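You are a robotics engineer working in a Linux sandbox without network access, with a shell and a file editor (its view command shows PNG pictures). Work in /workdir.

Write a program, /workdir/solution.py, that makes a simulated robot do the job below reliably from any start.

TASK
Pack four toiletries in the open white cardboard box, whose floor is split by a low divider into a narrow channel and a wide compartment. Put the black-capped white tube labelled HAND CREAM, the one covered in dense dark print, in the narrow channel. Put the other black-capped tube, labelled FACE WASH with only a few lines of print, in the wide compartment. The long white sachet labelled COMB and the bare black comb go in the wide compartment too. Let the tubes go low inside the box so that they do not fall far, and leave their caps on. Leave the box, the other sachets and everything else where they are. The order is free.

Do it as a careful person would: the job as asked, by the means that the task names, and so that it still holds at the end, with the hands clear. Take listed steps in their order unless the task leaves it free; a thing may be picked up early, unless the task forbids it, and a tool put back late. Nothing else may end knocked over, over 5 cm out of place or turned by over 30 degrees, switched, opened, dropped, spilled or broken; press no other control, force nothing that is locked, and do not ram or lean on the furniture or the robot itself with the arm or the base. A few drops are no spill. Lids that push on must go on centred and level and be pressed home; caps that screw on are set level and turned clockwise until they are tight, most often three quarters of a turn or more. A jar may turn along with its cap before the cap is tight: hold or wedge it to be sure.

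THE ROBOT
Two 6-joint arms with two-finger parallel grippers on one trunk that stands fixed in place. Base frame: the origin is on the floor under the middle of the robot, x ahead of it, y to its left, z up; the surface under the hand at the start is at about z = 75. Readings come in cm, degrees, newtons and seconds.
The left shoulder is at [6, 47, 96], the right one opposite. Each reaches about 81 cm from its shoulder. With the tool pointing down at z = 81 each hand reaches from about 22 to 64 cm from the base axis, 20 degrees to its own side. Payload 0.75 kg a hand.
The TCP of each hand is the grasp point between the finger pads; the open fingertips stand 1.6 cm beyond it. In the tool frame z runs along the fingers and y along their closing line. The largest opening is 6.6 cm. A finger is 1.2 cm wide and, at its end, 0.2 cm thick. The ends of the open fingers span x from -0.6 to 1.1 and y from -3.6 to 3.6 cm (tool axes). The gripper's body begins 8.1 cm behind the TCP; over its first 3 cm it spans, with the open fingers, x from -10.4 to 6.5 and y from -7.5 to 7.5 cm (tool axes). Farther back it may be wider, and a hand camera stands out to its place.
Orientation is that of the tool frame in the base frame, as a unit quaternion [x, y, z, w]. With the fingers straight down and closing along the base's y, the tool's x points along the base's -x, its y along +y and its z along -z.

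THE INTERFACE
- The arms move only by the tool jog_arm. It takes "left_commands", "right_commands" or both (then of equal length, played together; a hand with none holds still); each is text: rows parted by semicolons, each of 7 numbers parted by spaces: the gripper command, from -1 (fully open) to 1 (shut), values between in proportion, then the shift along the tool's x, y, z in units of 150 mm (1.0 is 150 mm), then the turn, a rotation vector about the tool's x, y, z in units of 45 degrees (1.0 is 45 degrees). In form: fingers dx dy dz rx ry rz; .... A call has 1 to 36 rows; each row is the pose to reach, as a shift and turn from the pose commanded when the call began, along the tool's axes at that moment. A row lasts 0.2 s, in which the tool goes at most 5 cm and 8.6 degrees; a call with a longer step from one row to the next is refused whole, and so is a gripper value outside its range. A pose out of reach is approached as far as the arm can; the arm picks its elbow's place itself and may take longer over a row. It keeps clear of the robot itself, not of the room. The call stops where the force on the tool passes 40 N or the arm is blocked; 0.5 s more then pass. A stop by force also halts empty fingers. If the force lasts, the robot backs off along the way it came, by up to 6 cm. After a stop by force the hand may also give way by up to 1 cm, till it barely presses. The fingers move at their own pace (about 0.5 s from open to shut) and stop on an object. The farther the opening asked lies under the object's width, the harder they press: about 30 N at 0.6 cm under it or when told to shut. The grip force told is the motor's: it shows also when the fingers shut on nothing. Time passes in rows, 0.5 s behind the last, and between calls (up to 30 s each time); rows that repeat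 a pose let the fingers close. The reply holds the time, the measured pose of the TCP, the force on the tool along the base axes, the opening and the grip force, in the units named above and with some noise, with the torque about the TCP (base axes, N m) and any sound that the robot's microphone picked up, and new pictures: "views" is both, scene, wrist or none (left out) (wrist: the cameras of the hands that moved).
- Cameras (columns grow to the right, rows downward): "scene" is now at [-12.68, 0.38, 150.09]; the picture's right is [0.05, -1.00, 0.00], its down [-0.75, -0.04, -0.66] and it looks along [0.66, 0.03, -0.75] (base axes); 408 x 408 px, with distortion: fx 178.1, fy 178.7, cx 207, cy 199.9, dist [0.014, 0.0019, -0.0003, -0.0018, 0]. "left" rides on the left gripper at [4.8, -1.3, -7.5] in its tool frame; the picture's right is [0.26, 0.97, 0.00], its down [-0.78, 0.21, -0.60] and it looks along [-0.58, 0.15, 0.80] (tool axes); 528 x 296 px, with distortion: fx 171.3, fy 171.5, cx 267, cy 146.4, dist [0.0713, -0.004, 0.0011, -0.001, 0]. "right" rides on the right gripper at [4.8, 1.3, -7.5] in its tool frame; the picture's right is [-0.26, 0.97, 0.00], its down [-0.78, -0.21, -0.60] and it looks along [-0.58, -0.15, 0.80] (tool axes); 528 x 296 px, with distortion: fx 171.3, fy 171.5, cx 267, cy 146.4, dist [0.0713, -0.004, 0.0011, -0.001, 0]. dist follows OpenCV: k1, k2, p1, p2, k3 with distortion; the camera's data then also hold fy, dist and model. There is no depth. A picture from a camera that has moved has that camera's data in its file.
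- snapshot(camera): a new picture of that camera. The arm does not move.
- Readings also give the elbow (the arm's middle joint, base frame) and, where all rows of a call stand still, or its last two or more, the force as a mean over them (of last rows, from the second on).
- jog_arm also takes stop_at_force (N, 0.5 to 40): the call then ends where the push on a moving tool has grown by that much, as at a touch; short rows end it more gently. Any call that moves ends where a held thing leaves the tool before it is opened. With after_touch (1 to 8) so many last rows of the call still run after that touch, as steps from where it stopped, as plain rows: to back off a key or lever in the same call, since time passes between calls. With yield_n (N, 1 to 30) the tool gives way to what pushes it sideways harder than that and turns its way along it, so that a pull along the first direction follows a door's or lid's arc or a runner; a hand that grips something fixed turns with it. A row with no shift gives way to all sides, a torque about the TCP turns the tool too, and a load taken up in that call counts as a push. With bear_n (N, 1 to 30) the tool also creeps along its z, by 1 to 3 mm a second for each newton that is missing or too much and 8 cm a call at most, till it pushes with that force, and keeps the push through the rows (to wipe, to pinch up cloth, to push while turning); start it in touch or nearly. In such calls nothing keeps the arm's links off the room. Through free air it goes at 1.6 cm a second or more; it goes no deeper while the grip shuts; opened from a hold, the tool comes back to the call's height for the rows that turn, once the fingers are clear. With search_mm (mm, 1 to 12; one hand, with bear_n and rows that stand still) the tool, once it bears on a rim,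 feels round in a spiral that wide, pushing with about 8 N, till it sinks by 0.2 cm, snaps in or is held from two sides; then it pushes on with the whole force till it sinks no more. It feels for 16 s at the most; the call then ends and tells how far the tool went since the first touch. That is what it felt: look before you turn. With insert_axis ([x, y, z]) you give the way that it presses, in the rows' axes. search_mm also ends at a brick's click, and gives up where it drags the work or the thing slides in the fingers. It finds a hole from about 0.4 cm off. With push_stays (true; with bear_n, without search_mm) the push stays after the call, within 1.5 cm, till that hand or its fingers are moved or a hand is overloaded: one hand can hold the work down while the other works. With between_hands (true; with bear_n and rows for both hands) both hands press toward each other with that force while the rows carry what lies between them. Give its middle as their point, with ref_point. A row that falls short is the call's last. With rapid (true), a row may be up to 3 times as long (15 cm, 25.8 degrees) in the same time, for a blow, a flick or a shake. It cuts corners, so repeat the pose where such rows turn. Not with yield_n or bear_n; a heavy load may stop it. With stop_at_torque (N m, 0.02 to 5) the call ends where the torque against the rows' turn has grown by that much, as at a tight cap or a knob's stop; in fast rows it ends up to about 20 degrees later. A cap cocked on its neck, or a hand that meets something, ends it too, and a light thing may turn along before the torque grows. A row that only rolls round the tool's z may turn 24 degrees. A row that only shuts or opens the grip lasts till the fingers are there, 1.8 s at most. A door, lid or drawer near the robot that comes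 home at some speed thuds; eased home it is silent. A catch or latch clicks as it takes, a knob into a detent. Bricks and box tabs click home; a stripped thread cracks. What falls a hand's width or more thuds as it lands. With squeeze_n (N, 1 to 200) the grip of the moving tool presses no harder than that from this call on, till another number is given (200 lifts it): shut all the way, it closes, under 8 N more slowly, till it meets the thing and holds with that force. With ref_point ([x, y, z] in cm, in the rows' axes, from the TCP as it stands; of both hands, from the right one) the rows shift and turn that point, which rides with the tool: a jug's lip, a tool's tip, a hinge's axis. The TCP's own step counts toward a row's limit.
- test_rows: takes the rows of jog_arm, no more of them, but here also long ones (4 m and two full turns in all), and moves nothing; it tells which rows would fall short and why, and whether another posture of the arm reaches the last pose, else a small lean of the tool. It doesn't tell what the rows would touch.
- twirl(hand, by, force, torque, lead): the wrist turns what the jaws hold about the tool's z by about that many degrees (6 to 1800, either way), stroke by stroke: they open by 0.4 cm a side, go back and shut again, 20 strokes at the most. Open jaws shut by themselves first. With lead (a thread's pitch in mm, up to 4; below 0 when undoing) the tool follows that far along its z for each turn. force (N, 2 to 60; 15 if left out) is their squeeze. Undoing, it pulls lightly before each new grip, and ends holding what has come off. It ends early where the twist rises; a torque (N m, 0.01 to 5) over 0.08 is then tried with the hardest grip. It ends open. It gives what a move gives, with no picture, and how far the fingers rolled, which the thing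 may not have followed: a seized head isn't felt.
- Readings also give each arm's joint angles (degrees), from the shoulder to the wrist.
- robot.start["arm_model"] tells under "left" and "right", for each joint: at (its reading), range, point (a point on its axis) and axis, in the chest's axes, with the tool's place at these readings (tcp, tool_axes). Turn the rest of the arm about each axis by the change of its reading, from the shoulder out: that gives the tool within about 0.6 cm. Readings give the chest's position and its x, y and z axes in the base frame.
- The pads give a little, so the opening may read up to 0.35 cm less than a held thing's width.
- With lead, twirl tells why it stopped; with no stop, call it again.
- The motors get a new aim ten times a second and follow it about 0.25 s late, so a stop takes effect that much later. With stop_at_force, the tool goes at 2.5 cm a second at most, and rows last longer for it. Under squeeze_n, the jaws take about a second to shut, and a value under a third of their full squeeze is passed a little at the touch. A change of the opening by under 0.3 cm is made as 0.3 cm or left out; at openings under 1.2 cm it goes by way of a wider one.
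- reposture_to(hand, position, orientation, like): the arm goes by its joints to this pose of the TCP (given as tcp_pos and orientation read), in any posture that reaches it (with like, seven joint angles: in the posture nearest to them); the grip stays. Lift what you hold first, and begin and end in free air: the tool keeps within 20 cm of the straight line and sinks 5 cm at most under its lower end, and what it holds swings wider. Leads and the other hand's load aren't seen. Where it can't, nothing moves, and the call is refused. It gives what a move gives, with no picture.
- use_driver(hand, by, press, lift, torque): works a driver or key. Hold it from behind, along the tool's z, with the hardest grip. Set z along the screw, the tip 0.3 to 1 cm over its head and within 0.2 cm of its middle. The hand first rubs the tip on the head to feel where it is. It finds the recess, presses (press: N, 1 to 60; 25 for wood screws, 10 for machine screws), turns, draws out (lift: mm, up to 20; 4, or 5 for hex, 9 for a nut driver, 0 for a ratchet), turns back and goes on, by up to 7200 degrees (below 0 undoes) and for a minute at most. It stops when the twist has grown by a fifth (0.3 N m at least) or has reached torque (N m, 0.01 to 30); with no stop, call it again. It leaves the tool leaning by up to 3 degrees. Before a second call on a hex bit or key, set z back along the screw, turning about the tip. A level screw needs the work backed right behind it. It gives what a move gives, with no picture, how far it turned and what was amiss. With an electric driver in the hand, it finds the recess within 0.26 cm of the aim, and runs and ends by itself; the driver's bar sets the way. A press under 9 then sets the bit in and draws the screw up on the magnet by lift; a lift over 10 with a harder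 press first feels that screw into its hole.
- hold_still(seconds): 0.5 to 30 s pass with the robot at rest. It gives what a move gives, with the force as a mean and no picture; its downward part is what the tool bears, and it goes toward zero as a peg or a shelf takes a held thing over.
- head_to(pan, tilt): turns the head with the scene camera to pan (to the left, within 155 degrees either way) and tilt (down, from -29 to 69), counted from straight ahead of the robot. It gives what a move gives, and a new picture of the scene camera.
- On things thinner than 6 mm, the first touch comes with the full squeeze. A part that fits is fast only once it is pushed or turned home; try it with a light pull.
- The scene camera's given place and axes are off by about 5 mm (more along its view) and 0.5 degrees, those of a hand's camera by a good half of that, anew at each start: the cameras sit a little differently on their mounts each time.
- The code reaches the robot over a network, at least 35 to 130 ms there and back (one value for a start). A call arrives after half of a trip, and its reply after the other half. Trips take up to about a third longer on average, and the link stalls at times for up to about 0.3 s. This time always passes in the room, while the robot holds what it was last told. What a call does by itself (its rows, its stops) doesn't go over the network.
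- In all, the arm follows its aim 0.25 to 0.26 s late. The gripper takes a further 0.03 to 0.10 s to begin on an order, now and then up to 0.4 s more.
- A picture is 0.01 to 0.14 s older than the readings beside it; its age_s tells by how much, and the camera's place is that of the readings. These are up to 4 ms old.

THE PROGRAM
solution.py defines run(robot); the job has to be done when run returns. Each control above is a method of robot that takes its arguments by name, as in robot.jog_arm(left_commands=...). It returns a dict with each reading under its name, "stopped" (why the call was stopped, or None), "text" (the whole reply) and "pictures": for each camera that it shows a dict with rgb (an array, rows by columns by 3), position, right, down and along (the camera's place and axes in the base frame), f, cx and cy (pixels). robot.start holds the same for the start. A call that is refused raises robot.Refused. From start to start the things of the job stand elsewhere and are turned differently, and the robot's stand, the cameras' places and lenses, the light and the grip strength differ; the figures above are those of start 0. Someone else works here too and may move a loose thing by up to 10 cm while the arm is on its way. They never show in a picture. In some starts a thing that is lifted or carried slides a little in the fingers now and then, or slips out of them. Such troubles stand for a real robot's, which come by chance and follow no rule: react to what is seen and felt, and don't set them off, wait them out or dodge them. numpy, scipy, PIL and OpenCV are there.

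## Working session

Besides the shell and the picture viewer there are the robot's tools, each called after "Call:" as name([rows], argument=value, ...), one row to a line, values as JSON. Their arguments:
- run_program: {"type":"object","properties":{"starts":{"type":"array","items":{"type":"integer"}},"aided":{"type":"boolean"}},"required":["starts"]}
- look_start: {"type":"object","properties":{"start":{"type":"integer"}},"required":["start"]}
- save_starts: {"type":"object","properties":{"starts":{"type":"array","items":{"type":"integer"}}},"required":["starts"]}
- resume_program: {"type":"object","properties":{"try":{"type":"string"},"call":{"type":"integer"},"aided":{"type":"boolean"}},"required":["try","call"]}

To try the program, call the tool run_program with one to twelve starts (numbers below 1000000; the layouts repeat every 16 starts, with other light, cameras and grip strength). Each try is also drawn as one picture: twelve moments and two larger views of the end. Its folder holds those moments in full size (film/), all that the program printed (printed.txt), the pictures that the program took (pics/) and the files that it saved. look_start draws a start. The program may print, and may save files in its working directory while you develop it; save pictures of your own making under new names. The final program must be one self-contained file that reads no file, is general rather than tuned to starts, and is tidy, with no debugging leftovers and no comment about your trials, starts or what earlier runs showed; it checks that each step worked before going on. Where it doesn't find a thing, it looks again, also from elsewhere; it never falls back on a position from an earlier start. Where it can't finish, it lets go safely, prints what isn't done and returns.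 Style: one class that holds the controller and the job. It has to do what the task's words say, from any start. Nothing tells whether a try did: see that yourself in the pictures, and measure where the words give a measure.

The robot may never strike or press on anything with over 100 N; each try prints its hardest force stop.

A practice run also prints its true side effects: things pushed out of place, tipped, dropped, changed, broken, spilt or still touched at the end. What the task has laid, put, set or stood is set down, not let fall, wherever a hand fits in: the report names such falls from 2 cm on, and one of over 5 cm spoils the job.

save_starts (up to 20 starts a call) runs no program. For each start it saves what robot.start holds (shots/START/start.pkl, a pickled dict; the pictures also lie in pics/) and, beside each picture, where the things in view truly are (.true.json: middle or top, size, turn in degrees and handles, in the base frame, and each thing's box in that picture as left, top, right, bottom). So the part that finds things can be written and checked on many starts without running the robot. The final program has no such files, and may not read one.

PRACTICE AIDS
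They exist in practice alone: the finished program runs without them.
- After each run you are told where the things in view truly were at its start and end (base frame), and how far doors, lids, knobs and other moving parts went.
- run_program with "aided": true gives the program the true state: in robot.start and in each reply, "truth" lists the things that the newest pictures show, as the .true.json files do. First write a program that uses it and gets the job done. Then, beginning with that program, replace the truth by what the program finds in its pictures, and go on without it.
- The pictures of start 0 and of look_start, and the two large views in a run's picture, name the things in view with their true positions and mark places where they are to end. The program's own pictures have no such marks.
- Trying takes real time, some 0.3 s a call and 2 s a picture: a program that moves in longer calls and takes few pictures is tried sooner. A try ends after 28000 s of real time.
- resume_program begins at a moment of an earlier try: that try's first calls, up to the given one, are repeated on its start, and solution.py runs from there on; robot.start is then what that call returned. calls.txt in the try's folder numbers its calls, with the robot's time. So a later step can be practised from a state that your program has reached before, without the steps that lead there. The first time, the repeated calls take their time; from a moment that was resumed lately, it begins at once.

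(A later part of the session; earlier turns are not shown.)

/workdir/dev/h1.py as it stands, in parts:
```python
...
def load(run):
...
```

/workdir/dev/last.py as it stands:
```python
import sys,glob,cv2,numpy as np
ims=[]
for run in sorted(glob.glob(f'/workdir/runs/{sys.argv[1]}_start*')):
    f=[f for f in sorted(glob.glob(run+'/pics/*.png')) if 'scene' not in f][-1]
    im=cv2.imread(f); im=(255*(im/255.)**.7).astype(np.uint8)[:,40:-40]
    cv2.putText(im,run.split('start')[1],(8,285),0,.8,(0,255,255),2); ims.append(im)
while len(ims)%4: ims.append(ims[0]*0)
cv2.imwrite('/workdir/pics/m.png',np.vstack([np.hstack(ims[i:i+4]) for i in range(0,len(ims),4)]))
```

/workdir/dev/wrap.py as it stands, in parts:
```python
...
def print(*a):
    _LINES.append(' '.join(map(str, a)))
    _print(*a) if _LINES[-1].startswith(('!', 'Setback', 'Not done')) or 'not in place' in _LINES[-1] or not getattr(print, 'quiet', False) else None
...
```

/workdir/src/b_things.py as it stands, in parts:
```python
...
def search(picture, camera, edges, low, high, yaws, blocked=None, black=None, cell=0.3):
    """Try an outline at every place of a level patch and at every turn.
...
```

Call:
run_program(starts=[72,78,84,85,86,89,92,99], aided=true)

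```text
start 72: the program ran to its end; ended at 839 s after 425 calls; force stops 0; side effects: none; picture: runs/030_start72/film.png
truly, at the start (base frame, cm): hand cream tube middle [27.0, 25.0, 75.9], turned -90.0 degrees; narrow box compartment top [56.7, 19.9, 75.3], turned -93.0 degrees; face wash tube middle [37.0, 14.1, 75.9], turned -92.0 degrees; comb sachet middle [32.0, 3.0, 75.5], turned 0.0 degrees; comb middle [43.9, -14.4, 75.2], turned -109.0 degrees; tube cap middle [21.8, 25.0, 76.3], turned -90.0 degrees; tube cap middle [42.2, 13.9, 76.3], turned -92.0 degrees; white box middle [56.2, 10.0, 82.5], turned -93.0 degrees
truly, at the end (base frame, cm): hand cream tube middle [60.3, 24.0, 79.2], turned 172.0 degrees; narrow box compartment top [56.7, 20.1, 75.3], turned -93.0 degrees; face wash tube middle [55.9, 6.5, 76.6], turned -176.0 degrees; wide box compartment top [56.0, 6.9, 75.3], turned -93.0 degrees; comb sachet middle [55.5, 8.6, 75.7]; comb middle [55.8, 11.8, 75.9], turned 86.0 degrees
! faults {'hand cream': 'slide', 'sachet': 'box', 'comb': 'box', 'face wash': 'box'}
Setback: the hand cream slipped out.
Setback: the hand cream is nowhere to be seen.
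Setback: the hand cream is nowhere to be seen.
Setback: the hand cream is nowhere to be seen.
Setback: the hand cream is nowhere to be seen.
Setback: the hand cream is nowhere to be seen.
Setback: the hand cream is nowhere to be seen.
Setback: the hand cream is nowhere to be seen.
Setback: the hand cream is nowhere to be seen.
Setback: the hand cream is nowhere to be seen.
Setback: the hand cream is nowhere to be seen.
Setback: the hand cream is nowhere to be seen.
Not done: the hand cream is not in its compartment.

start 78: the program ran to its end; ended at 870 s after 442 calls; force stops 1, the hardest at 40 N; side effects: none; picture: runs/030_start78/film.png
truly, at the start (base frame, cm): hand cream tube middle [32.0, 30.0, 75.9], turned -90.0 degrees; face wash tube middle [42.0, 19.1, 75.9], turned -92.0 degrees; comb sachet middle [37.0, 8.0, 75.5], turned 0.0 degrees; comb middle [47.2, -14.2, 75.2], turned -12.0 degrees; tube cap middle [26.8, 30.0, 76.3], turned -90.0 degrees; tube cap middle [47.2, 18.9, 76.3], turned -92.0 degrees; white box middle [61.3, 15.0, 82.5], turned -93.0 degrees
truly, at the end (base frame, cm): hand cream tube middle [62.5, 24.1, 76.8], turned 82.0 degrees; narrow box compartment top [61.7, 25.0, 75.3], turned -93.0 degrees; face wash tube middle [61.7, 11.8, 76.8], turned -155.0 degrees; wide box compartment top [61.1, 11.8, 75.3], turned -93.0 degrees; comb sachet middle [61.0, 13.6, 75.7]; comb middle [61.1, 6.5, 75.6], turned -93.0 degrees
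! faults {'comb': 'slide', 'hand cream': 'slide', 'sachet': 'box', 'face wash': 'slide'}
Setback: the hand cream is not where it was laid.
Setback: the hand cream is nowhere to be seen.
Setback: the hand cream is nowhere to be seen.
Setback: the hand cream is nowhere to be seen.
Setback: the hand cream is nowhere to be seen.
Setback: the hand cream is nowhere to be seen.
Setback: the hand cream is nowhere to be seen.
Setback: the hand cream is nowhere to be seen.
Setback: the hand cream is nowhere to be seen.
Setback: the hand cream is nowhere to be seen.
Setback: the hand cream is nowhere to be seen.
Setback: the hand cream is nowhere to be seen.
Not done: the hand cream is not in its compartment.

start 84: the program ran to its end; ended at 281 s after 140 calls; force stops 0; side effects: none; picture: runs/030_start84/film.png
truly, at the start (base frame, cm): hand cream tube middle [27.0, 25.0, 75.9], turned -90.0 degrees; narrow box compartment top [56.7, 19.9, 75.3], turned -93.0 degrees; face wash tube middle [37.0, 14.1, 75.9], turned -92.0 degrees; comb sachet middle [32.0, 3.0, 75.5], turned 0.0 degrees; comb middle [31.6, -20.7, 75.2], turned 70.0 degrees; tube cap middle [21.8, 25.0, 76.3], turned -90.0 degrees; tube cap middle [42.2, 13.9, 76.3], turned -92.0 degrees; white box middle [56.2, 10.0, 82.5], turned -93.0 degrees
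truly, at the end (base frame, cm): hand cream tube middle [54.0, 20.1, 76.3], turned -85.0 degrees; narrow box compartment top [56.4, 19.8, 75.3], turned -92.0 degrees; face wash tube middle [53.9, 6.5, 76.6], turned 177.0 degrees; wide box compartment top [56.0, 6.7, 75.3], turned -92.0 degrees; comb sachet middle [56.4, 8.5, 75.7]; comb middle [55.8, 11.7, 75.9], turned 87.0 degrees; tube cap middle [48.9, 19.6, 76.7], turned -85.0 degrees
! faults {'comb': 'box', 'sachet': 'box', 'face wash': 'box', 'hand cream': 'box'}

start 85: the program ran to its end; ended at 321 s after 151 calls; force stops 0; side effects: none; picture: runs/030_start85/film.png
truly, at the start (base frame, cm): hand cream tube middle [32.0, 20.0, 75.9], turned -90.0 degrees; face wash tube middle [42.0, 9.1, 75.9], turned -92.0 degrees; comb sachet middle [37.0, -2.0, 75.5], turned 0.0 degrees; comb middle [38.7, -24.7, 75.2], turned -54.0 degrees; tube cap middle [26.8, 20.0, 76.3], turned -90.0 degrees
truly, at the end (base frame, cm): hand cream tube middle [59.9, 14.9, 76.3], turned -90.0 degrees; narrow box compartment top [61.6, 15.1, 75.3], turned -93.0 degrees; face wash tube middle [58.4, 3.4, 76.7], turned 111.0 degrees; wide box compartment top [61.0, 1.9, 75.3], turned -93.0 degrees; comb sachet middle [61.9, 5.3, 75.7]; comb middle [60.9, 7.1, 76.1], turned -86.0 degrees
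! faults {'sachet': 'box', 'comb': 'box', 'hand cream': 'box', 'face wash': 'box'}
Setback: the face wash is not where it was laid.

start 86: the program ran to its end; ended at 290 s after 138 calls; force stops 0; side effects: none; picture: runs/030_start86/film.png
truly, at the start (base frame, cm): hand cream tube middle [27.0, 10.0, 75.9], turned -90.0 degrees; face wash tube middle [37.0, -0.9, 75.9], turned -92.0 degrees; wide box compartment top [56.1, -8.2, 75.3], turned -93.0 degrees; comb sachet middle [32.0, -12.0, 75.5], turned 0.0 degrees; comb middle [41.4, -27.5, 75.2], turned 108.0 degrees; tube cap middle [21.8, 10.0, 76.3], turned -90.0 degrees; tube cap middle [42.2, -1.1, 76.3], turned -92.0 degrees; white box middle [56.2, -5.0, 82.5], turned -93.0 degrees
truly, at the end (base frame, cm): hand cream tube middle [54.6, 5.2, 76.3], turned -89.0 degrees; face wash tube middle [53.4, -6.1, 76.3], turned 104.0 degrees; comb sachet middle [55.4, -11.4, 75.7]; comb middle [56.4, -2.8, 75.6], turned 87.0 degrees
! faults {'sachet': 'slide', 'face wash': 'box', 'hand cream': 'box', 'comb': 'box'}

start 89: the program ran to its end; ended at 250 s after 121 calls; force stops 0; side effects: none; picture: runs/030_start89/film.png
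truly, at the start (base frame, cm): hand cream tube middle [27.0, 15.0, 75.9], turned -90.0 degrees; face wash tube middle [37.0, 4.1, 75.9], turned -92.0 degrees; comb sachet middle [32.0, -7.0, 75.5], turned 0.0 degrees; comb middle [39.1, -29.4, 75.2], turned 29.0 degrees; tube cap middle [21.8, 15.0, 76.3], turned -90.0 degrees; tube cap middle [42.2, 3.9, 76.3], turned -92.0 degrees; white box middle [56.2, 0.0, 82.5], turned -93.0 degrees
truly, at the end (base frame, cm): hand cream tube middle [54.8, 9.8, 76.3], turned -89.0 degrees; narrow box compartment top [57.2, 9.8, 75.3], turned -93.0 degrees; face wash tube middle [53.6, -2.7, 76.5], turned 130.0 degrees; wide box compartment top [56.5, -3.3, 75.3], turned -93.0 degrees; comb sachet middle [56.6, -5.7, 75.7]; comb middle [57.0, 2.0, 75.6], turned 87.0 degrees
! faults {'hand cream': 'slide', 'face wash': 'slide', 'comb': 'box', 'sachet': 'slide'}

start 92: the program ran to its end; ended at 294 s after 140 calls; force stops 0; side effects: none; picture: runs/030_start92/film.png
truly, at the start (base frame, cm): hand cream tube middle [37.0, 30.0, 75.9], turned -90.0 degrees; face wash tube middle [47.0, 19.1, 75.9], turned -92.0 degrees; comb sachet middle [42.0, 8.0, 75.5], turned 0.0 degrees; comb middle [45.3, -14.4, 75.2], turned 170.0 degrees; tube cap middle [31.8, 30.0, 76.3], turned -90.0 degrees
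truly, at the end (base frame, cm): hand cream tube middle [64.8, 24.9, 76.3], turned -88.0 degrees; narrow box compartment top [66.7, 24.9, 75.3], turned -93.0 degrees; face wash tube middle [68.0, 12.4, 76.9], turned -160.0 degrees; wide box compartment top [66.1, 11.8, 75.3], turned -93.0 degrees; comb sachet middle [66.2, 15.5, 75.7]; comb middle [65.9, 16.3, 76.5], turned -91.0 degrees
! faults {'face wash': 'box', 'comb': 'box', 'sachet': 'box', 'hand cream': 'box'}

start 99: the program ran to its end; ended at 313 s after 152 calls; force stops 0; side effects: none; picture: runs/030_start99/film.png
truly, at the start (base frame, cm): hand cream tube middle [32.0, 15.0, 75.9], turned -90.0 degrees; face wash tube middle [42.0, 4.1, 75.9], turned -92.0 degrees; comb sachet middle [37.0, -7.0, 75.5], turned 0.0 degrees; comb middle [44.4, -28.0, 75.2], turned -113.0 degrees; tube cap middle [26.8, 15.0, 76.3], turned -90.0 degrees; tube cap middle [47.2, 3.9, 76.3], turned -92.0 degrees
truly, at the end (base frame, cm): hand cream tube middle [62.5, 9.5, 76.3], turned -96.0 degrees; face wash tube middle [66.0, -4.6, 77.0], turned -35.0 degrees; comb sachet middle [61.0, -1.8, 75.7]
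! faults {'comb': 'box', 'face wash': 'box', 'sachet': 'slide', 'hand cream': 'box'}
Setback: the face wash cannot be laid as it is held.
```

```bash
cd /workdir && tail -1 solution.py && sed -n '/FAULT slide hand cream/,/Setback/p' runs/030_start78/notes.txt | cut -c1-170; sed -n '/FAULT slide hand cream/,$p' runs/030_start78/notes.txt | grep "fit.*hand cream\|sightings left hand" | sed -n '4,30p' | cut -c1-130; python3 dev/last.py 030
```

```text
ONLY=tuple(KIND); WEAK=(1,4); COUNT=4; KINDS=('box','box','slide'); WEAK=(3,8)
FAULT slide hand cream at 22 [ 35.5  30.3 100.7]
slide 0.08 0.66 [  0.7   0.5 -55.4]
  [26] fit left box sup 0.84 n 56 at [61.42 15.06 82.5 ] -2.4 moved 0.22 0.3 err [0.12 0.06 0.  ] tilt 0 
hand cream cost 6.48 [ -2.5  10.1   1.  -60.   13.    0. ]
  [27] settle 1 calls, goal [ 56.4  26.9 100. ] miss [ 0.02 -0.08 -0.86  0.17  0.59  0.29] F [-0.6, 0.9, -9.5] gap 3.08 26.9
  [29] fit left box sup 0.81 n 108 at [61.42 15.1  82.5 ] -2.4 moved 0.06 0.2 err [0.12 0.1  0.  ] tilt 0 
hand cream cost 6.48 [ -2.5  10.1   1.  -60.   13.    0. ]
  [31] settle 2 calls, goal [60.1 25.1 86.5] miss [ 0.06  0.08  0.01 -0.04  0.04  0.13] F [24.9, -11.8, -2.8] gap 3.08 27.3
down [ 0.15  0.12  0.55 -0.09 -0.87 -0.05]
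  [35] fit left box sup 0.78 n 154 at [61.42 15.09 82.5 ] -2.4 moved 0.04 0.2 err [0.12 0.09 0.  ] tilt 0 
  [35] fit left hand cream sup 0.00 n 81 at [60.53 25.15 76.02] -1.9 moved 1.15 5.7 err [-1.97  1.05 -0.78] tilt 92 
  [37] fit left box sup 0.83 n 290 at [61.46 15.12 82.5 ] -2.4 moved 0.12 0.2 err [0.16 0.12 0.  ] tilt 0 
  [37] fit left hand cream sup 0.00 n 99 at [57.6 25.5 76.1] 1.3 moved 1.81 3.0 err [-4.9  1.4 -0.7] tilt 92 
  [37] fit left hand cream sup 0.00 n 99 at [56.03 25.44 75.95] -179.0 moved 3.47 2.7 err [-6.47  1.34 -0.85] tilt 92 
Setback: the hand cream is not where it was laid.
sightings left hand cream [[0.25, 40.0, -26.85, 130.0], [0.23, 73.3, 39.45, 130.0], [0.2, 73.0, 34.95, 45.0]]
sightings left hand cream [[0.43, 0.6, 7.4, 325.0], [0.37, 5.7, -13.6, 175.0], [0.33, -10.2, 11.6, 155.0]]
sightings left hand cream [[0.44, 4.2, -11.5, 175.0], [0.41, 0.3, 8.0, 325.0], [0.34, -9.9, 12.8, 150.0]]
  [43] fit left hand cream sup 0.30 n 99 at [62.46 22.42 76.18] -36.3 moved 0.14 1.0 err [-0.04 -1.68 -0.62] tilt 92 
  [43] fit left hand cream sup 0.00 n 99 at [63.79 22.38 76.27] 144.8 moved 1.48 2.4 err [ 1.29 -1.72 -0.53] tilt 92 
  [45] fit left hand cream sup 0.22 n 99 at [62.11 23.45 77.93] -32.9 moved 0.48 4.5 err [-0.39 -0.65  1.13] tilt 92 
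  [45] fit left hand cream sup 0.00 n 99 at [62.89 23.14 77.91] 141.7 moved 0.81 1.5 err [ 0.39 -0.96  1.11] tilt 92 
sightings left hand cream [[0.18, 73.0, 38.9, 135.0], [0.08, 70.6, 34.7, 35.0], [0.07, 41.2, 17.6, 225.0]]
sightings left hand cream [[0.44, -6.6, 12.2, 45.0], [0.44, 0.6, 7.4, 325.0], [0.42, -1.8, 14.6, 160.0]]
sightings left hand cream [[0.43, 4.2, -11.5, 175.0], [0.41, -6.3, 13.1, 45.0], [0.38, 0.3, 8.0, 325.0]]
  [49] fit left hand cream sup 0.00 n 99 at [56.17 27.32 76.16] 42.2 moved 0.85 0.8 err [-6.33  3.22 -0.64] tilt 92 
  [49] fit left hand cream sup 0.00 n 99 at [55.65 27.48 76.17] -137.2 moved 0.31 0.4 err [-6.85  3.38 -0.63] tilt 92 
  [51] fit left hand cream sup 0.39 n 99 at [62.37 22.77 76.24] -35.3 moved 0.30 2.1 err [-0.13 -1.33 -0.56] tilt 92 
  [51] fit left hand cream sup 0.00 n 94 at [62.9  22.64 76.18] 142.9 moved 0.52 0.4 err [ 0.4  -1.46 -0.62] tilt 92 
sightings left hand cream [[0.0, 73.3, 59.87, 0.0], [0.0, 73.3, 59.57, 0.0], [0.0, 73.3, 59.27, 0.0]]
sightings left hand cream [[0.61, -2.1, 13.1, 185.0], [0.56, 7.8, 13.4, 355.0], [0.35, 6.0, 5.6, 185.0]]
sightings left hand cream [[0.62, -3.3, 12.8, 185.0], [0.41, 4.8, 13.1, 185.0], [0.35, 0.3, 8.0, 330.0]]
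sightings left hand cream [[0.45, 42.1, 19.08, 180.0], [0.37, 44.2, -22.62, 105.0], [0.17, 36.7, 15.78, 170.0]]
sightings left hand cream [[0.45, 5.7, 14.3, 145.0], [0.4, 6.3, 5.9, 185.0], [0.33, 6.0, -13.6, 175.0]]
sightings left hand cream [[0.44, 4.8, 14.6, 140.0], [0.41, 4.2, -12.1, 180.0], [0.34, 2.4, 9.8, 175.0]]
  [57] fit left hand cream sup 0.00 n 99 at [68.51 29.66 76.25] 141.2 moved 1.01 1.4 err [ 6.01  5.56 -0.55] tilt 92 
  [57] fit left hand cream sup 0.00 n 99 at [67.89 28.27 76.31] -37.4 moved 1.37 3.5 err [ 5.39  4.17 -0.49] tilt 92 
  [59] fit left hand cream sup 0.39 n 99 at [66.12 29.17 77.9 ] 139.0 moved 0.99 1.6 err [3.62 5.07 1.1 ] tilt 92 
  [59] fit left hand cream sup 0.29 n 99 at [67.42 29.13 77.99] -44.6 moved 0.80 2.5 err [4.92 5.03 1.19] tilt 92 
sightings left hand cream [[0.9, 42.7, 19.07, 180.0], [0.54, 18.1, 30.47, 275.0], [0.46, 17.5, -11.53, 285.0]]
sightings left hand cream [[0.33, 4.5, 5.3, 150.0], [0.0, 10.8, 14.9, 0.0], [0.0, 10.8, 14.6, 0.0]]
sightings left hand cream [[0.35, 2.7, 6.5, 150.0], [0.0, 10.8, 14.9, 0.0], [0.0, 10.8, 14.6, 0.0]]
```

View /workdir/pics/m.png

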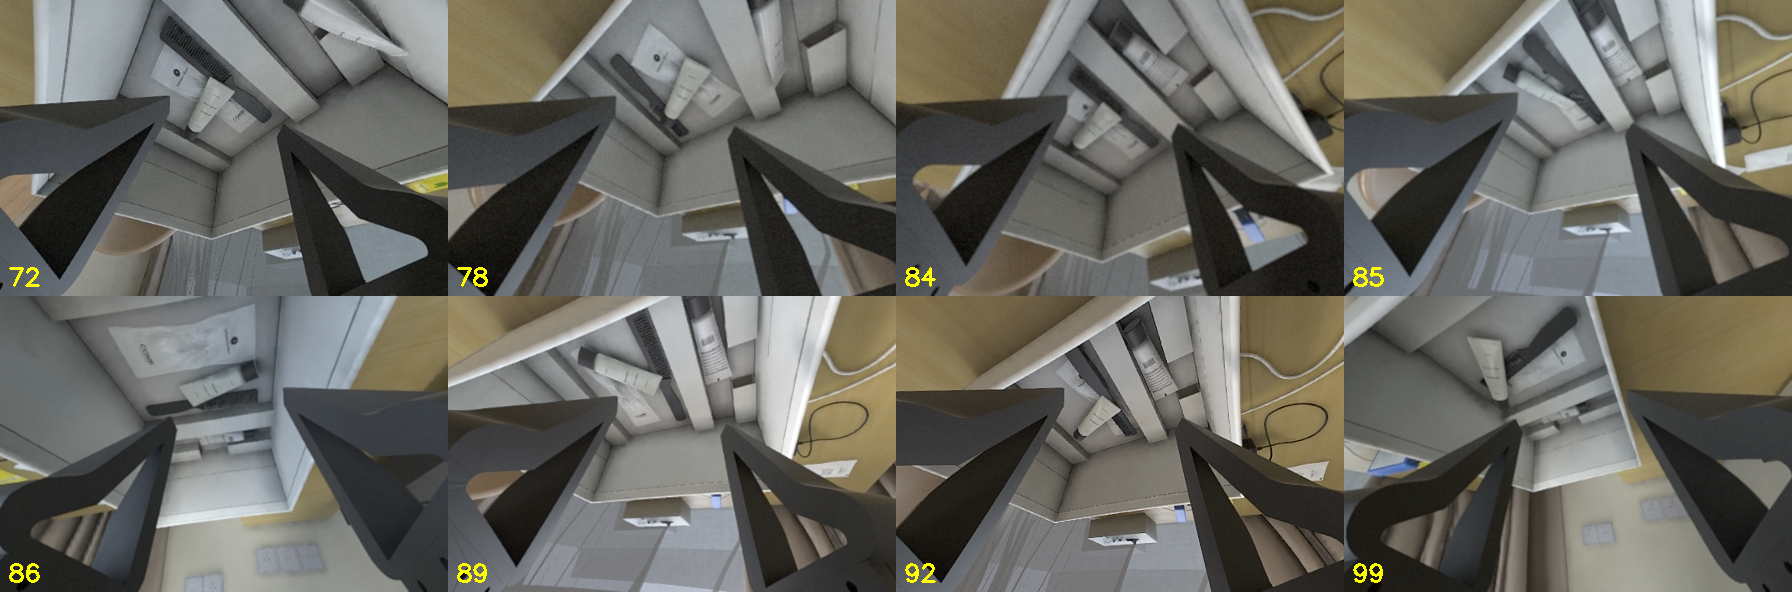

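```bash
cd /workdir && grep -n "^slide\|FAULT slide\|FAULT drop \(hand\|face\)" runs/02[2-9]_*/notes.txt runs/030_*/notes.txt | sed 's/runs\///; s/\/notes.txt//' | cut -c1-100 | head -70; python3 - <<'E'
import glob,re
# planned cost against cost at the looks
rows=[]
for f in sorted(glob.glob('/workdir/runs/02[1289]_*/notes.txt')+glob.glob('/workdir/runs/030_*/notes.txt')):
    plan=None
    for l in open(f):
        m=re.match(r'(hand cream|face wash|sachet|comb) (left|right) (\S+)',l)
        if m: plan=float(m.group(3)); first=None; fault=''
        m=re.match(r'relay \w+ \w+ (\S+)',l)
        if m: plan=float(m.group(1)); fault='relay?'
        if l.startswith('FAULT'): fault=l.split()[1]
        m=re.match(r'(hand cream|face wash|sachet|comb) cost (\S+)',l)
        if m: rows.append((round(float(m.group(2))-plan,1),float(m.group(2)),m.group(1),fault,f[14:25]))
rows.sort(reverse=True); print(len(rows)); print(*rows[:30],sep='\n')
E
```

```text
023_start48:129:slide 0.33 0.46 [-0.3  0.5 -2.5]
023_start49:75:FAULT slide comb at 71 [53.4 11.  97. ]
023_start51:189:slide 0.37 0.63 [ 0.2  1.  41.7]
023_start51:191:FAULT drop face wash at 158 [38.7  0.8 97.9]
023_start52:117:FAULT drop face wash at 121 [45.7 11.8 97.8]
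023_start53:48:FAULT slide sachet at 48 [ 37.8  -1.4 101.4]
023_start54:37:FAULT drop hand cream at 47 [48.8  3.5 98.8]
023_start54:138:FAULT slide face wash at 153 [42.7 -3.7 97. ]
023_start57:26:FAULT drop hand cream at 22 [30.6 14.6 94.8]
023_start57:117:FAULT slide face wash at 115 [52.  -3.7 96.9]
024_start58:26:FAULT slide hand cream at 22 [30.8 16.  95.5]
024_start58:83:FAULT slide comb at 75 [55.2 -2.4 94.4]
024_start58:107:FAULT slide face wash at 103 [49.7 -3.1 96.2]
024_start59:26:FAULT slide hand cream at 22 [30.5 24.8 90.1]
024_start59:27:slide -0.02 0.33 [-0.   0.7  9.5]
024_start59:31:slide -0.05 0.33 [ 0.2  0.1 -0.9]
024_start59:87:FAULT slide comb at 94 [37.8  4.6 96.8]
024_start59:111:FAULT slide face wash at 120 [53.3  7.8 97.5]
024_start60:26:FAULT slide hand cream at 22 [64.5 25.9 97.5]
024_start60:129:FAULT slide comb at 120 [44.7  7.1 97.6]
024_start60:153:FAULT slide face wash at 146 [ 61.  15. 100.]
024_start61:26:FAULT slide hand cream at 22 [ 50.4  22.  101. ]
024_start61:78:FAULT slide comb at 88 [50.6  3.6 97.3]
024_start61:102:FAULT slide face wash at 115 [38.6 13.1 98.4]
024_start61:103:slide 0.21 0.74 [-0.   0.2  7.2]
024_start62:26:FAULT slide hand cream at 23 [ 42.4  29.2 101.2]
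024_start62:96:FAULT slide comb at 103 [32.8  5.6 96.6]
024_start62:120:FAULT slide face wash at 129 [43.3 19.2 92.4]
024_start67:26:FAULT slide hand cream at 22 [ 40.4  14.5 103.2]
024_start67:27:slide 0.16 0.35 [-0.1  0.7  1.5]
024_start67:31:slide 0.11 0.38 [0.1 0.2 9.5]
024_start67:141:FAULT slide comb at 110 [ 45.  -28.7  95.7]
024_start67:165:FAULT slide face wash at 137 [40.4  6.8 98.2]
028_start58:118:slide 0.47 0.49 [ 0.  -0.1  0.1]
028_start62:26:FAULT drop hand cream at 22 [59.8 26.1 97.5]
028_start68:26:FAULT drop hand cream at 22 [ 34.4  24.5 101.3]
028_start68:27:slide -0.02 0.14 [-0.3  0.9 -1.1]
028_start68:31:slide 0.05 0.14 [0.  0.7 5.9]
028_start69:26:FAULT drop hand cream at 23 [34.9 20.3 95.6]
028_start69:43:slide 0.49 0.51 [ 0.   0.  -0.1]
028_start69:47:slide 0.49 0.53 [ 0.  -0.   0.1]
028_start73:26:FAULT drop hand cream at 22 [30.  15.1 98.3]
029_start62:26:FAULT drop hand cream at 22 [59.9 25.9 97.5]
029_start75:26:FAULT drop hand cream at 22 [56.2 20.7 97.1]
029_start75:107:FAULT drop face wash at 116 [54.2  5.2 94.8]
029_start77:26:FAULT drop hand cream at 22 [55.3 21.1 97.3]
029_start82:26:FAULT drop hand cream at 22 [ 42.6  23.2 101.9]
029_start82:27:slide 0.02 0.17 [-0.9 -0.5 -9.4]
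029_start82:31:slide 0.09 0.16 [ 0.2 -0.1  5.9]
030_start72:26:FAULT slide hand cream at 22 [ 34.3  24.  101.2]
030_start72:27:slide 0.1 0.33 [-0.1  0.7 -3. ]
030_start78:26:FAULT slide hand cream at 22 [ 35.5  30.3 100.7]
030_start78:27:slide 0.08 0.66 [  0.7   0.5 -55.4]
030_start78:217:FAULT slide comb at 167 [50.2  5.8 97.4]
030_start78:241:FAULT slide face wash at 192 [ 49.3  15.7 100.2]
030_start86:61:FAULT slide sachet at 70 [ 47.6 -13.6 100.2]
030_start89:26:FAULT slide hand cream at 22 [44.1 10.4 99. ]
030_start89:48:FAULT slide sachet at 51 [35.1 -9.  99.8]
030_start89:102:FAULT slide face wash at 106 [43.5  2.5 97.6]
030_start89:103:slide 0.13 0.64 [  0.8   0.1 -40.3]
030_start99:55:FAULT slide sachet at 61 [ 36.9 -10.6 102.8]
656
(55.0, 56.96, 'face wash', 'box', '030_start99')
(3.9, 6.48, 'hand cream', 'slide', '030_start78')
(3.9, 6.48, 'hand cream', 'slide', '030_start78')
(3.6, 5.49, 'sachet', 'box', '030_start85')
(3.6, 5.08, 'sachet', 'box', '030_start92')
(2.3, 3.4, 'comb', 'box', '030_start72')
(1.3, 2.28, 'comb', 'box', '030_start84')
(1.2, 3.84, 'hand cream', '', '021_start32')
(1.0, 4.33, 'hand cream', '', '021_start41')
(0.9, 2.29, 'comb', 'box', '030_start86')
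(0.8, 3.59, 'hand cream', '', '021_start44')
(0.7, 1.4, 'face wash', 'slide', '030_start89')
(0.7, 1.38, 'face wash', 'slide', '030_start89')
(0.6, 3.2, 'hand cream', '', '021_start34')
(0.5, 3.81, 'hand cream', '', '021_start37')
(0.4, 4.22, 'hand cream', '', '021_start42')
(0.4, 1.44, 'face wash', 'box', '030_start92')
(0.4, 1.33, 'comb', '', '022_start60')
(0.4, 0.97, 'sachet', 'box', '030_start84')
(0.3, 4.08, 'hand cream', '', '021_start42')
(0.3, 3.03, 'hand cream', '', '021_start44')
(0.3, 0.92, 'sachet', 'box', '030_start78')
(0.2, 3.99, 'hand cream', '', '021_start42')
(0.2, 3.49, 'hand cream', '', '021_start41')
(0.2, 2.98, 'hand cream', '', '021_start44')
(0.2, 2.08, 'comb', '', '028_start71')
(0.2, 1.65, 'comb', 'box', '030_start89')
(0.2, 1.63, 'comb', 'box', '030_start89')
(0.1, 3.41, 'hand cream', '', '021_start41')
(0.1, 3.4, 'hand cream', '', '021_start37')
```

```bash
cd /workdir && python3 - <<'E'
import glob,re,pickle,numpy as np,cv2
from scipy.spatial.transform import Rotation as R
ims=[]
for run in ('024_start59','024_start67','028_start68','029_start82','030_start72','030_start78'):
    N=open(f'runs/{run}/notes.txt').read().split('\n'); i=[k for k,l in enumerate(N) if l.startswith('slide')][0]
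    n=int(re.search(r'\[(\d+)\]',[l for l in N[i:] if 'fit' in l][0]).group(1))
    L=pickle.load(open(f'runs/{run}/log.pkl','rb'))['log']; r=L[n][2]
    T=R.from_quat(r['left_orientation']).as_matrix(); p=np.array(r['left_tcp_pos'])
    tt=[t for t in r['truth'] if t['name'] in('hand cream tube','tube cap')]
    print(run,n,'gap',r['left_finger_gap'],'down in tool',(T.T@[0,0,-1]).round(2),[(t['name'][:4],(T.T@(t['centre']-p)).round(1).tolist(),t.get('tilt')) for t in tt][:2])
    ims.append(cv2.resize(cv2.imread(glob.glob(f'runs/{run}/ov_%03d_*.jpg'%n)[0]),None,fx=.6,fy=.6))
cv2.imwrite('pics/m.png',np.vstack([np.hstack(ims[:3]),np.hstack(ims[3:])]))
E
```

```text
024_start59 26 gap 3.14 down in tool [ 0.44 -0.34  0.83] [('hand', [1.3, 0.0, 5.0], 160), ('tube', [3.0, -0.1, 10.0], 160)]
024_start67 26 gap 3.16 down in tool [ 0.76 -0.23  0.61] [('hand', [0.4, -0.5, 4.4], 141), ('tube', [1.6, -0.7, 9.4], 141)]
028_start68 26 gap 0.09 down in tool [ 0.43 -0.38  0.82] [('hand', [25.4, 5.4, 15.6], 86), ('tube', [20.6, -12.8, 9.3], 86)]
029_start82 26 gap 0.07 down in tool [ 0.57 -0.37  0.73] [('hand', [21.6, 6.9, 17.3], 86), ('tube', [18.4, 9.3, 20.5], 86)]
030_start72 26 gap 3.12 down in tool [ 0.44 -0.27  0.85] [('hand', [0.8, 0.1, 3.8], 156), ('tube', [2.7, 0.8, 8.5], 155)]
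030_start78 26 gap 3.08 down in tool [ 0.41 -0.36  0.84] [('hand', [2.3, -0.3, 4.1], 157), ('tube', [5.6, -0.5, 8.0], 157)]
```

View /workdir/pics/m.png

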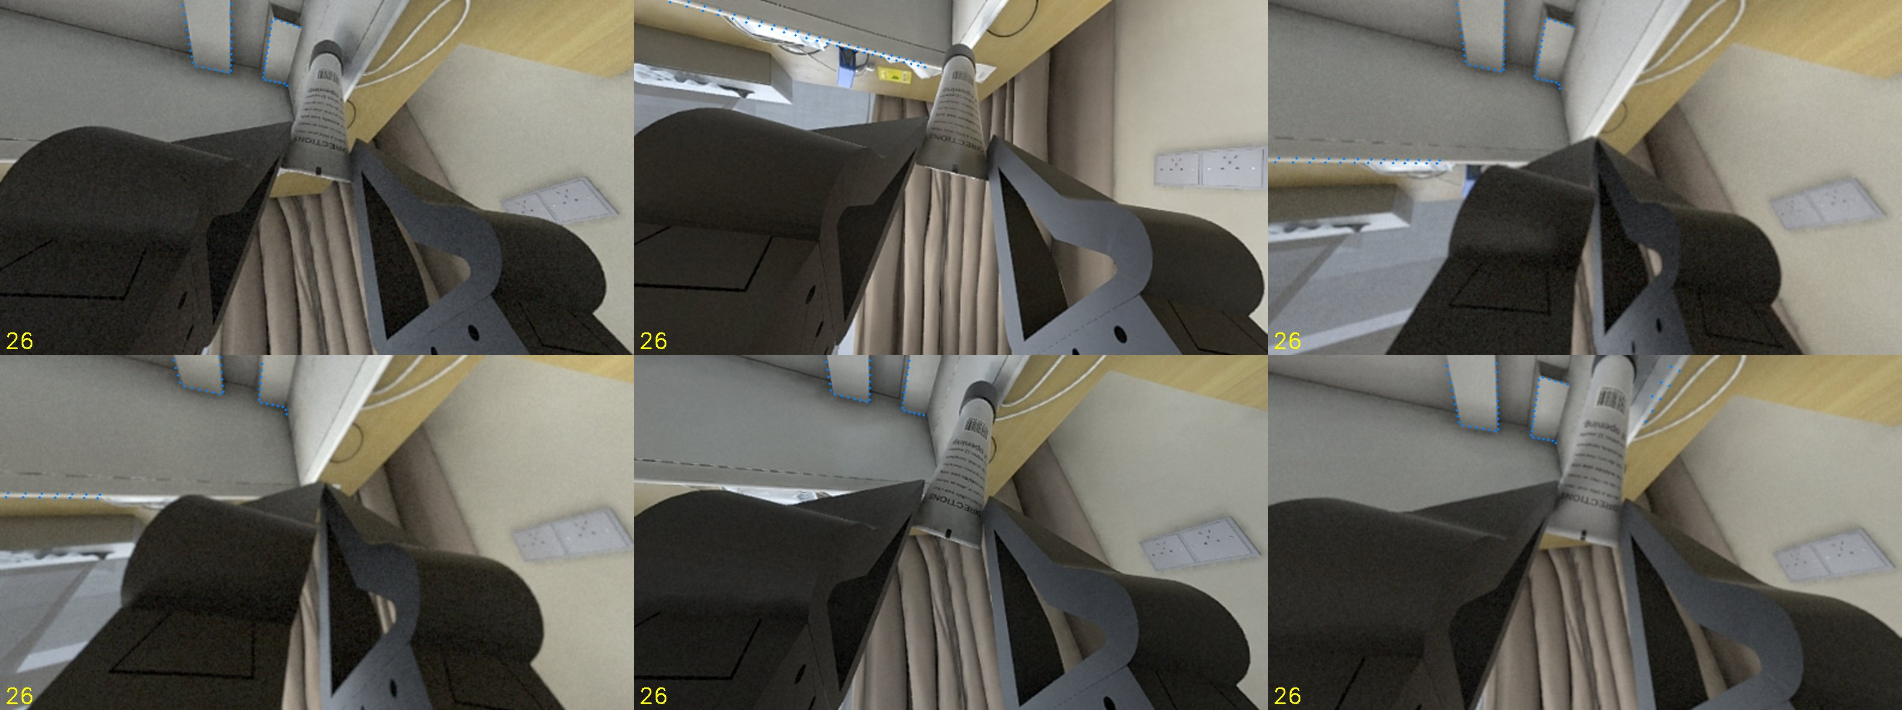

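```bash
cd /workdir && python3 - <<'E'
import glob,pickle,numpy as np,re
E,S=[],[]
for f in sorted(glob.glob('runs/02[1-489]_*/log.pkl')+glob.glob('runs/030_*/log.pkl')):
    L=pickle.load(open(f,'rb'))['log']; N=open(f.replace('log.pkl','notes.txt')).read()
    drops=[int(m) for m in re.findall(r'FAULT drop .*? at (\d+)',N)]
    state={}
    for i,(name,k,r) in enumerate(L):
        for h in('left','right'):
            t=k.get(h+'_commands')
            if not t: continue
            if k.get('squeeze_n')==28: state[h]='sachet'
            elif i-2 in drops: state[h]='empty'
            elif not t.startswith('1.0') and i-1 not in drops: state[h]=None
            if t.startswith('1.0') and state.get(h) and r[h+'_finger_gap']<1:
                (E if state[h]=='empty' else S).append((r[h+'_grasp_force'],r[h+'_finger_gap'],f[5:16],i))
for nm,v in(('empty',E),('sachet',S)):
    a=np.array([x[:2] for x in v]); print(nm,len(a))
    for lo in range(0,40,5):
        g=a[(a[:,0]>=lo)&(a[:,0]<lo+5),1]
        if len(g): print('  F',lo,len(g),np.percentile(g,[0,2,10,50,90,100]).round(2))
print(sorted(S,key=lambda x:x[1]+.003*x[0])[:14])
E
```

```text
empty 94
  F 0 50 [0.   0.   0.   0.   0.09 0.09]
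  F 10 11 [0. 0. 0. 0. 0. 0.]
  F 15 6 [0. 0. 0. 0. 0. 0.]
  F 20 19 [0. 0. 0. 0. 0. 0.]
  F 25 8 [0. 0. 0. 0. 0. 0.]
sachet 817
  F 0 50 [0.22 0.23 0.25 0.28 0.35 0.56]
  F 5 99 [0.2  0.2  0.2  0.2  0.26 0.27]
  F 10 14 [0.2  0.2  0.2  0.2  0.25 0.25]
  F 15 44 [0.16 0.16 0.16 0.19 0.2  0.25]
  F 20 84 [0.16 0.16 0.16 0.18 0.18 0.2 ]
  F 25 107 [0.14 0.15 0.15 0.17 0.18 0.2 ]
  F 30 419 [0.1  0.13 0.15 0.17 0.18 0.2 ]
[(32.8, 0.1, '021_start44', 49), (32.9, 0.1, '021_start44', 46), (32.9, 0.1, '021_start44', 47), (32.9, 0.1, '021_start44', 50), (33.1, 0.1, '021_start44', 48), (33.2, 0.1, '021_start44', 51), (17.1, 0.16, '030_start72', 115), (17.1, 0.16, '030_start72', 117), (17.3, 0.16, '030_start72', 109), (17.4, 0.16, '030_start72', 107), (17.4, 0.16, '030_start72', 108), (17.4, 0.16, '030_start72', 116), (17.5, 0.16, '030_start72', 118), (17.6, 0.16, '030_start72', 113)]
```

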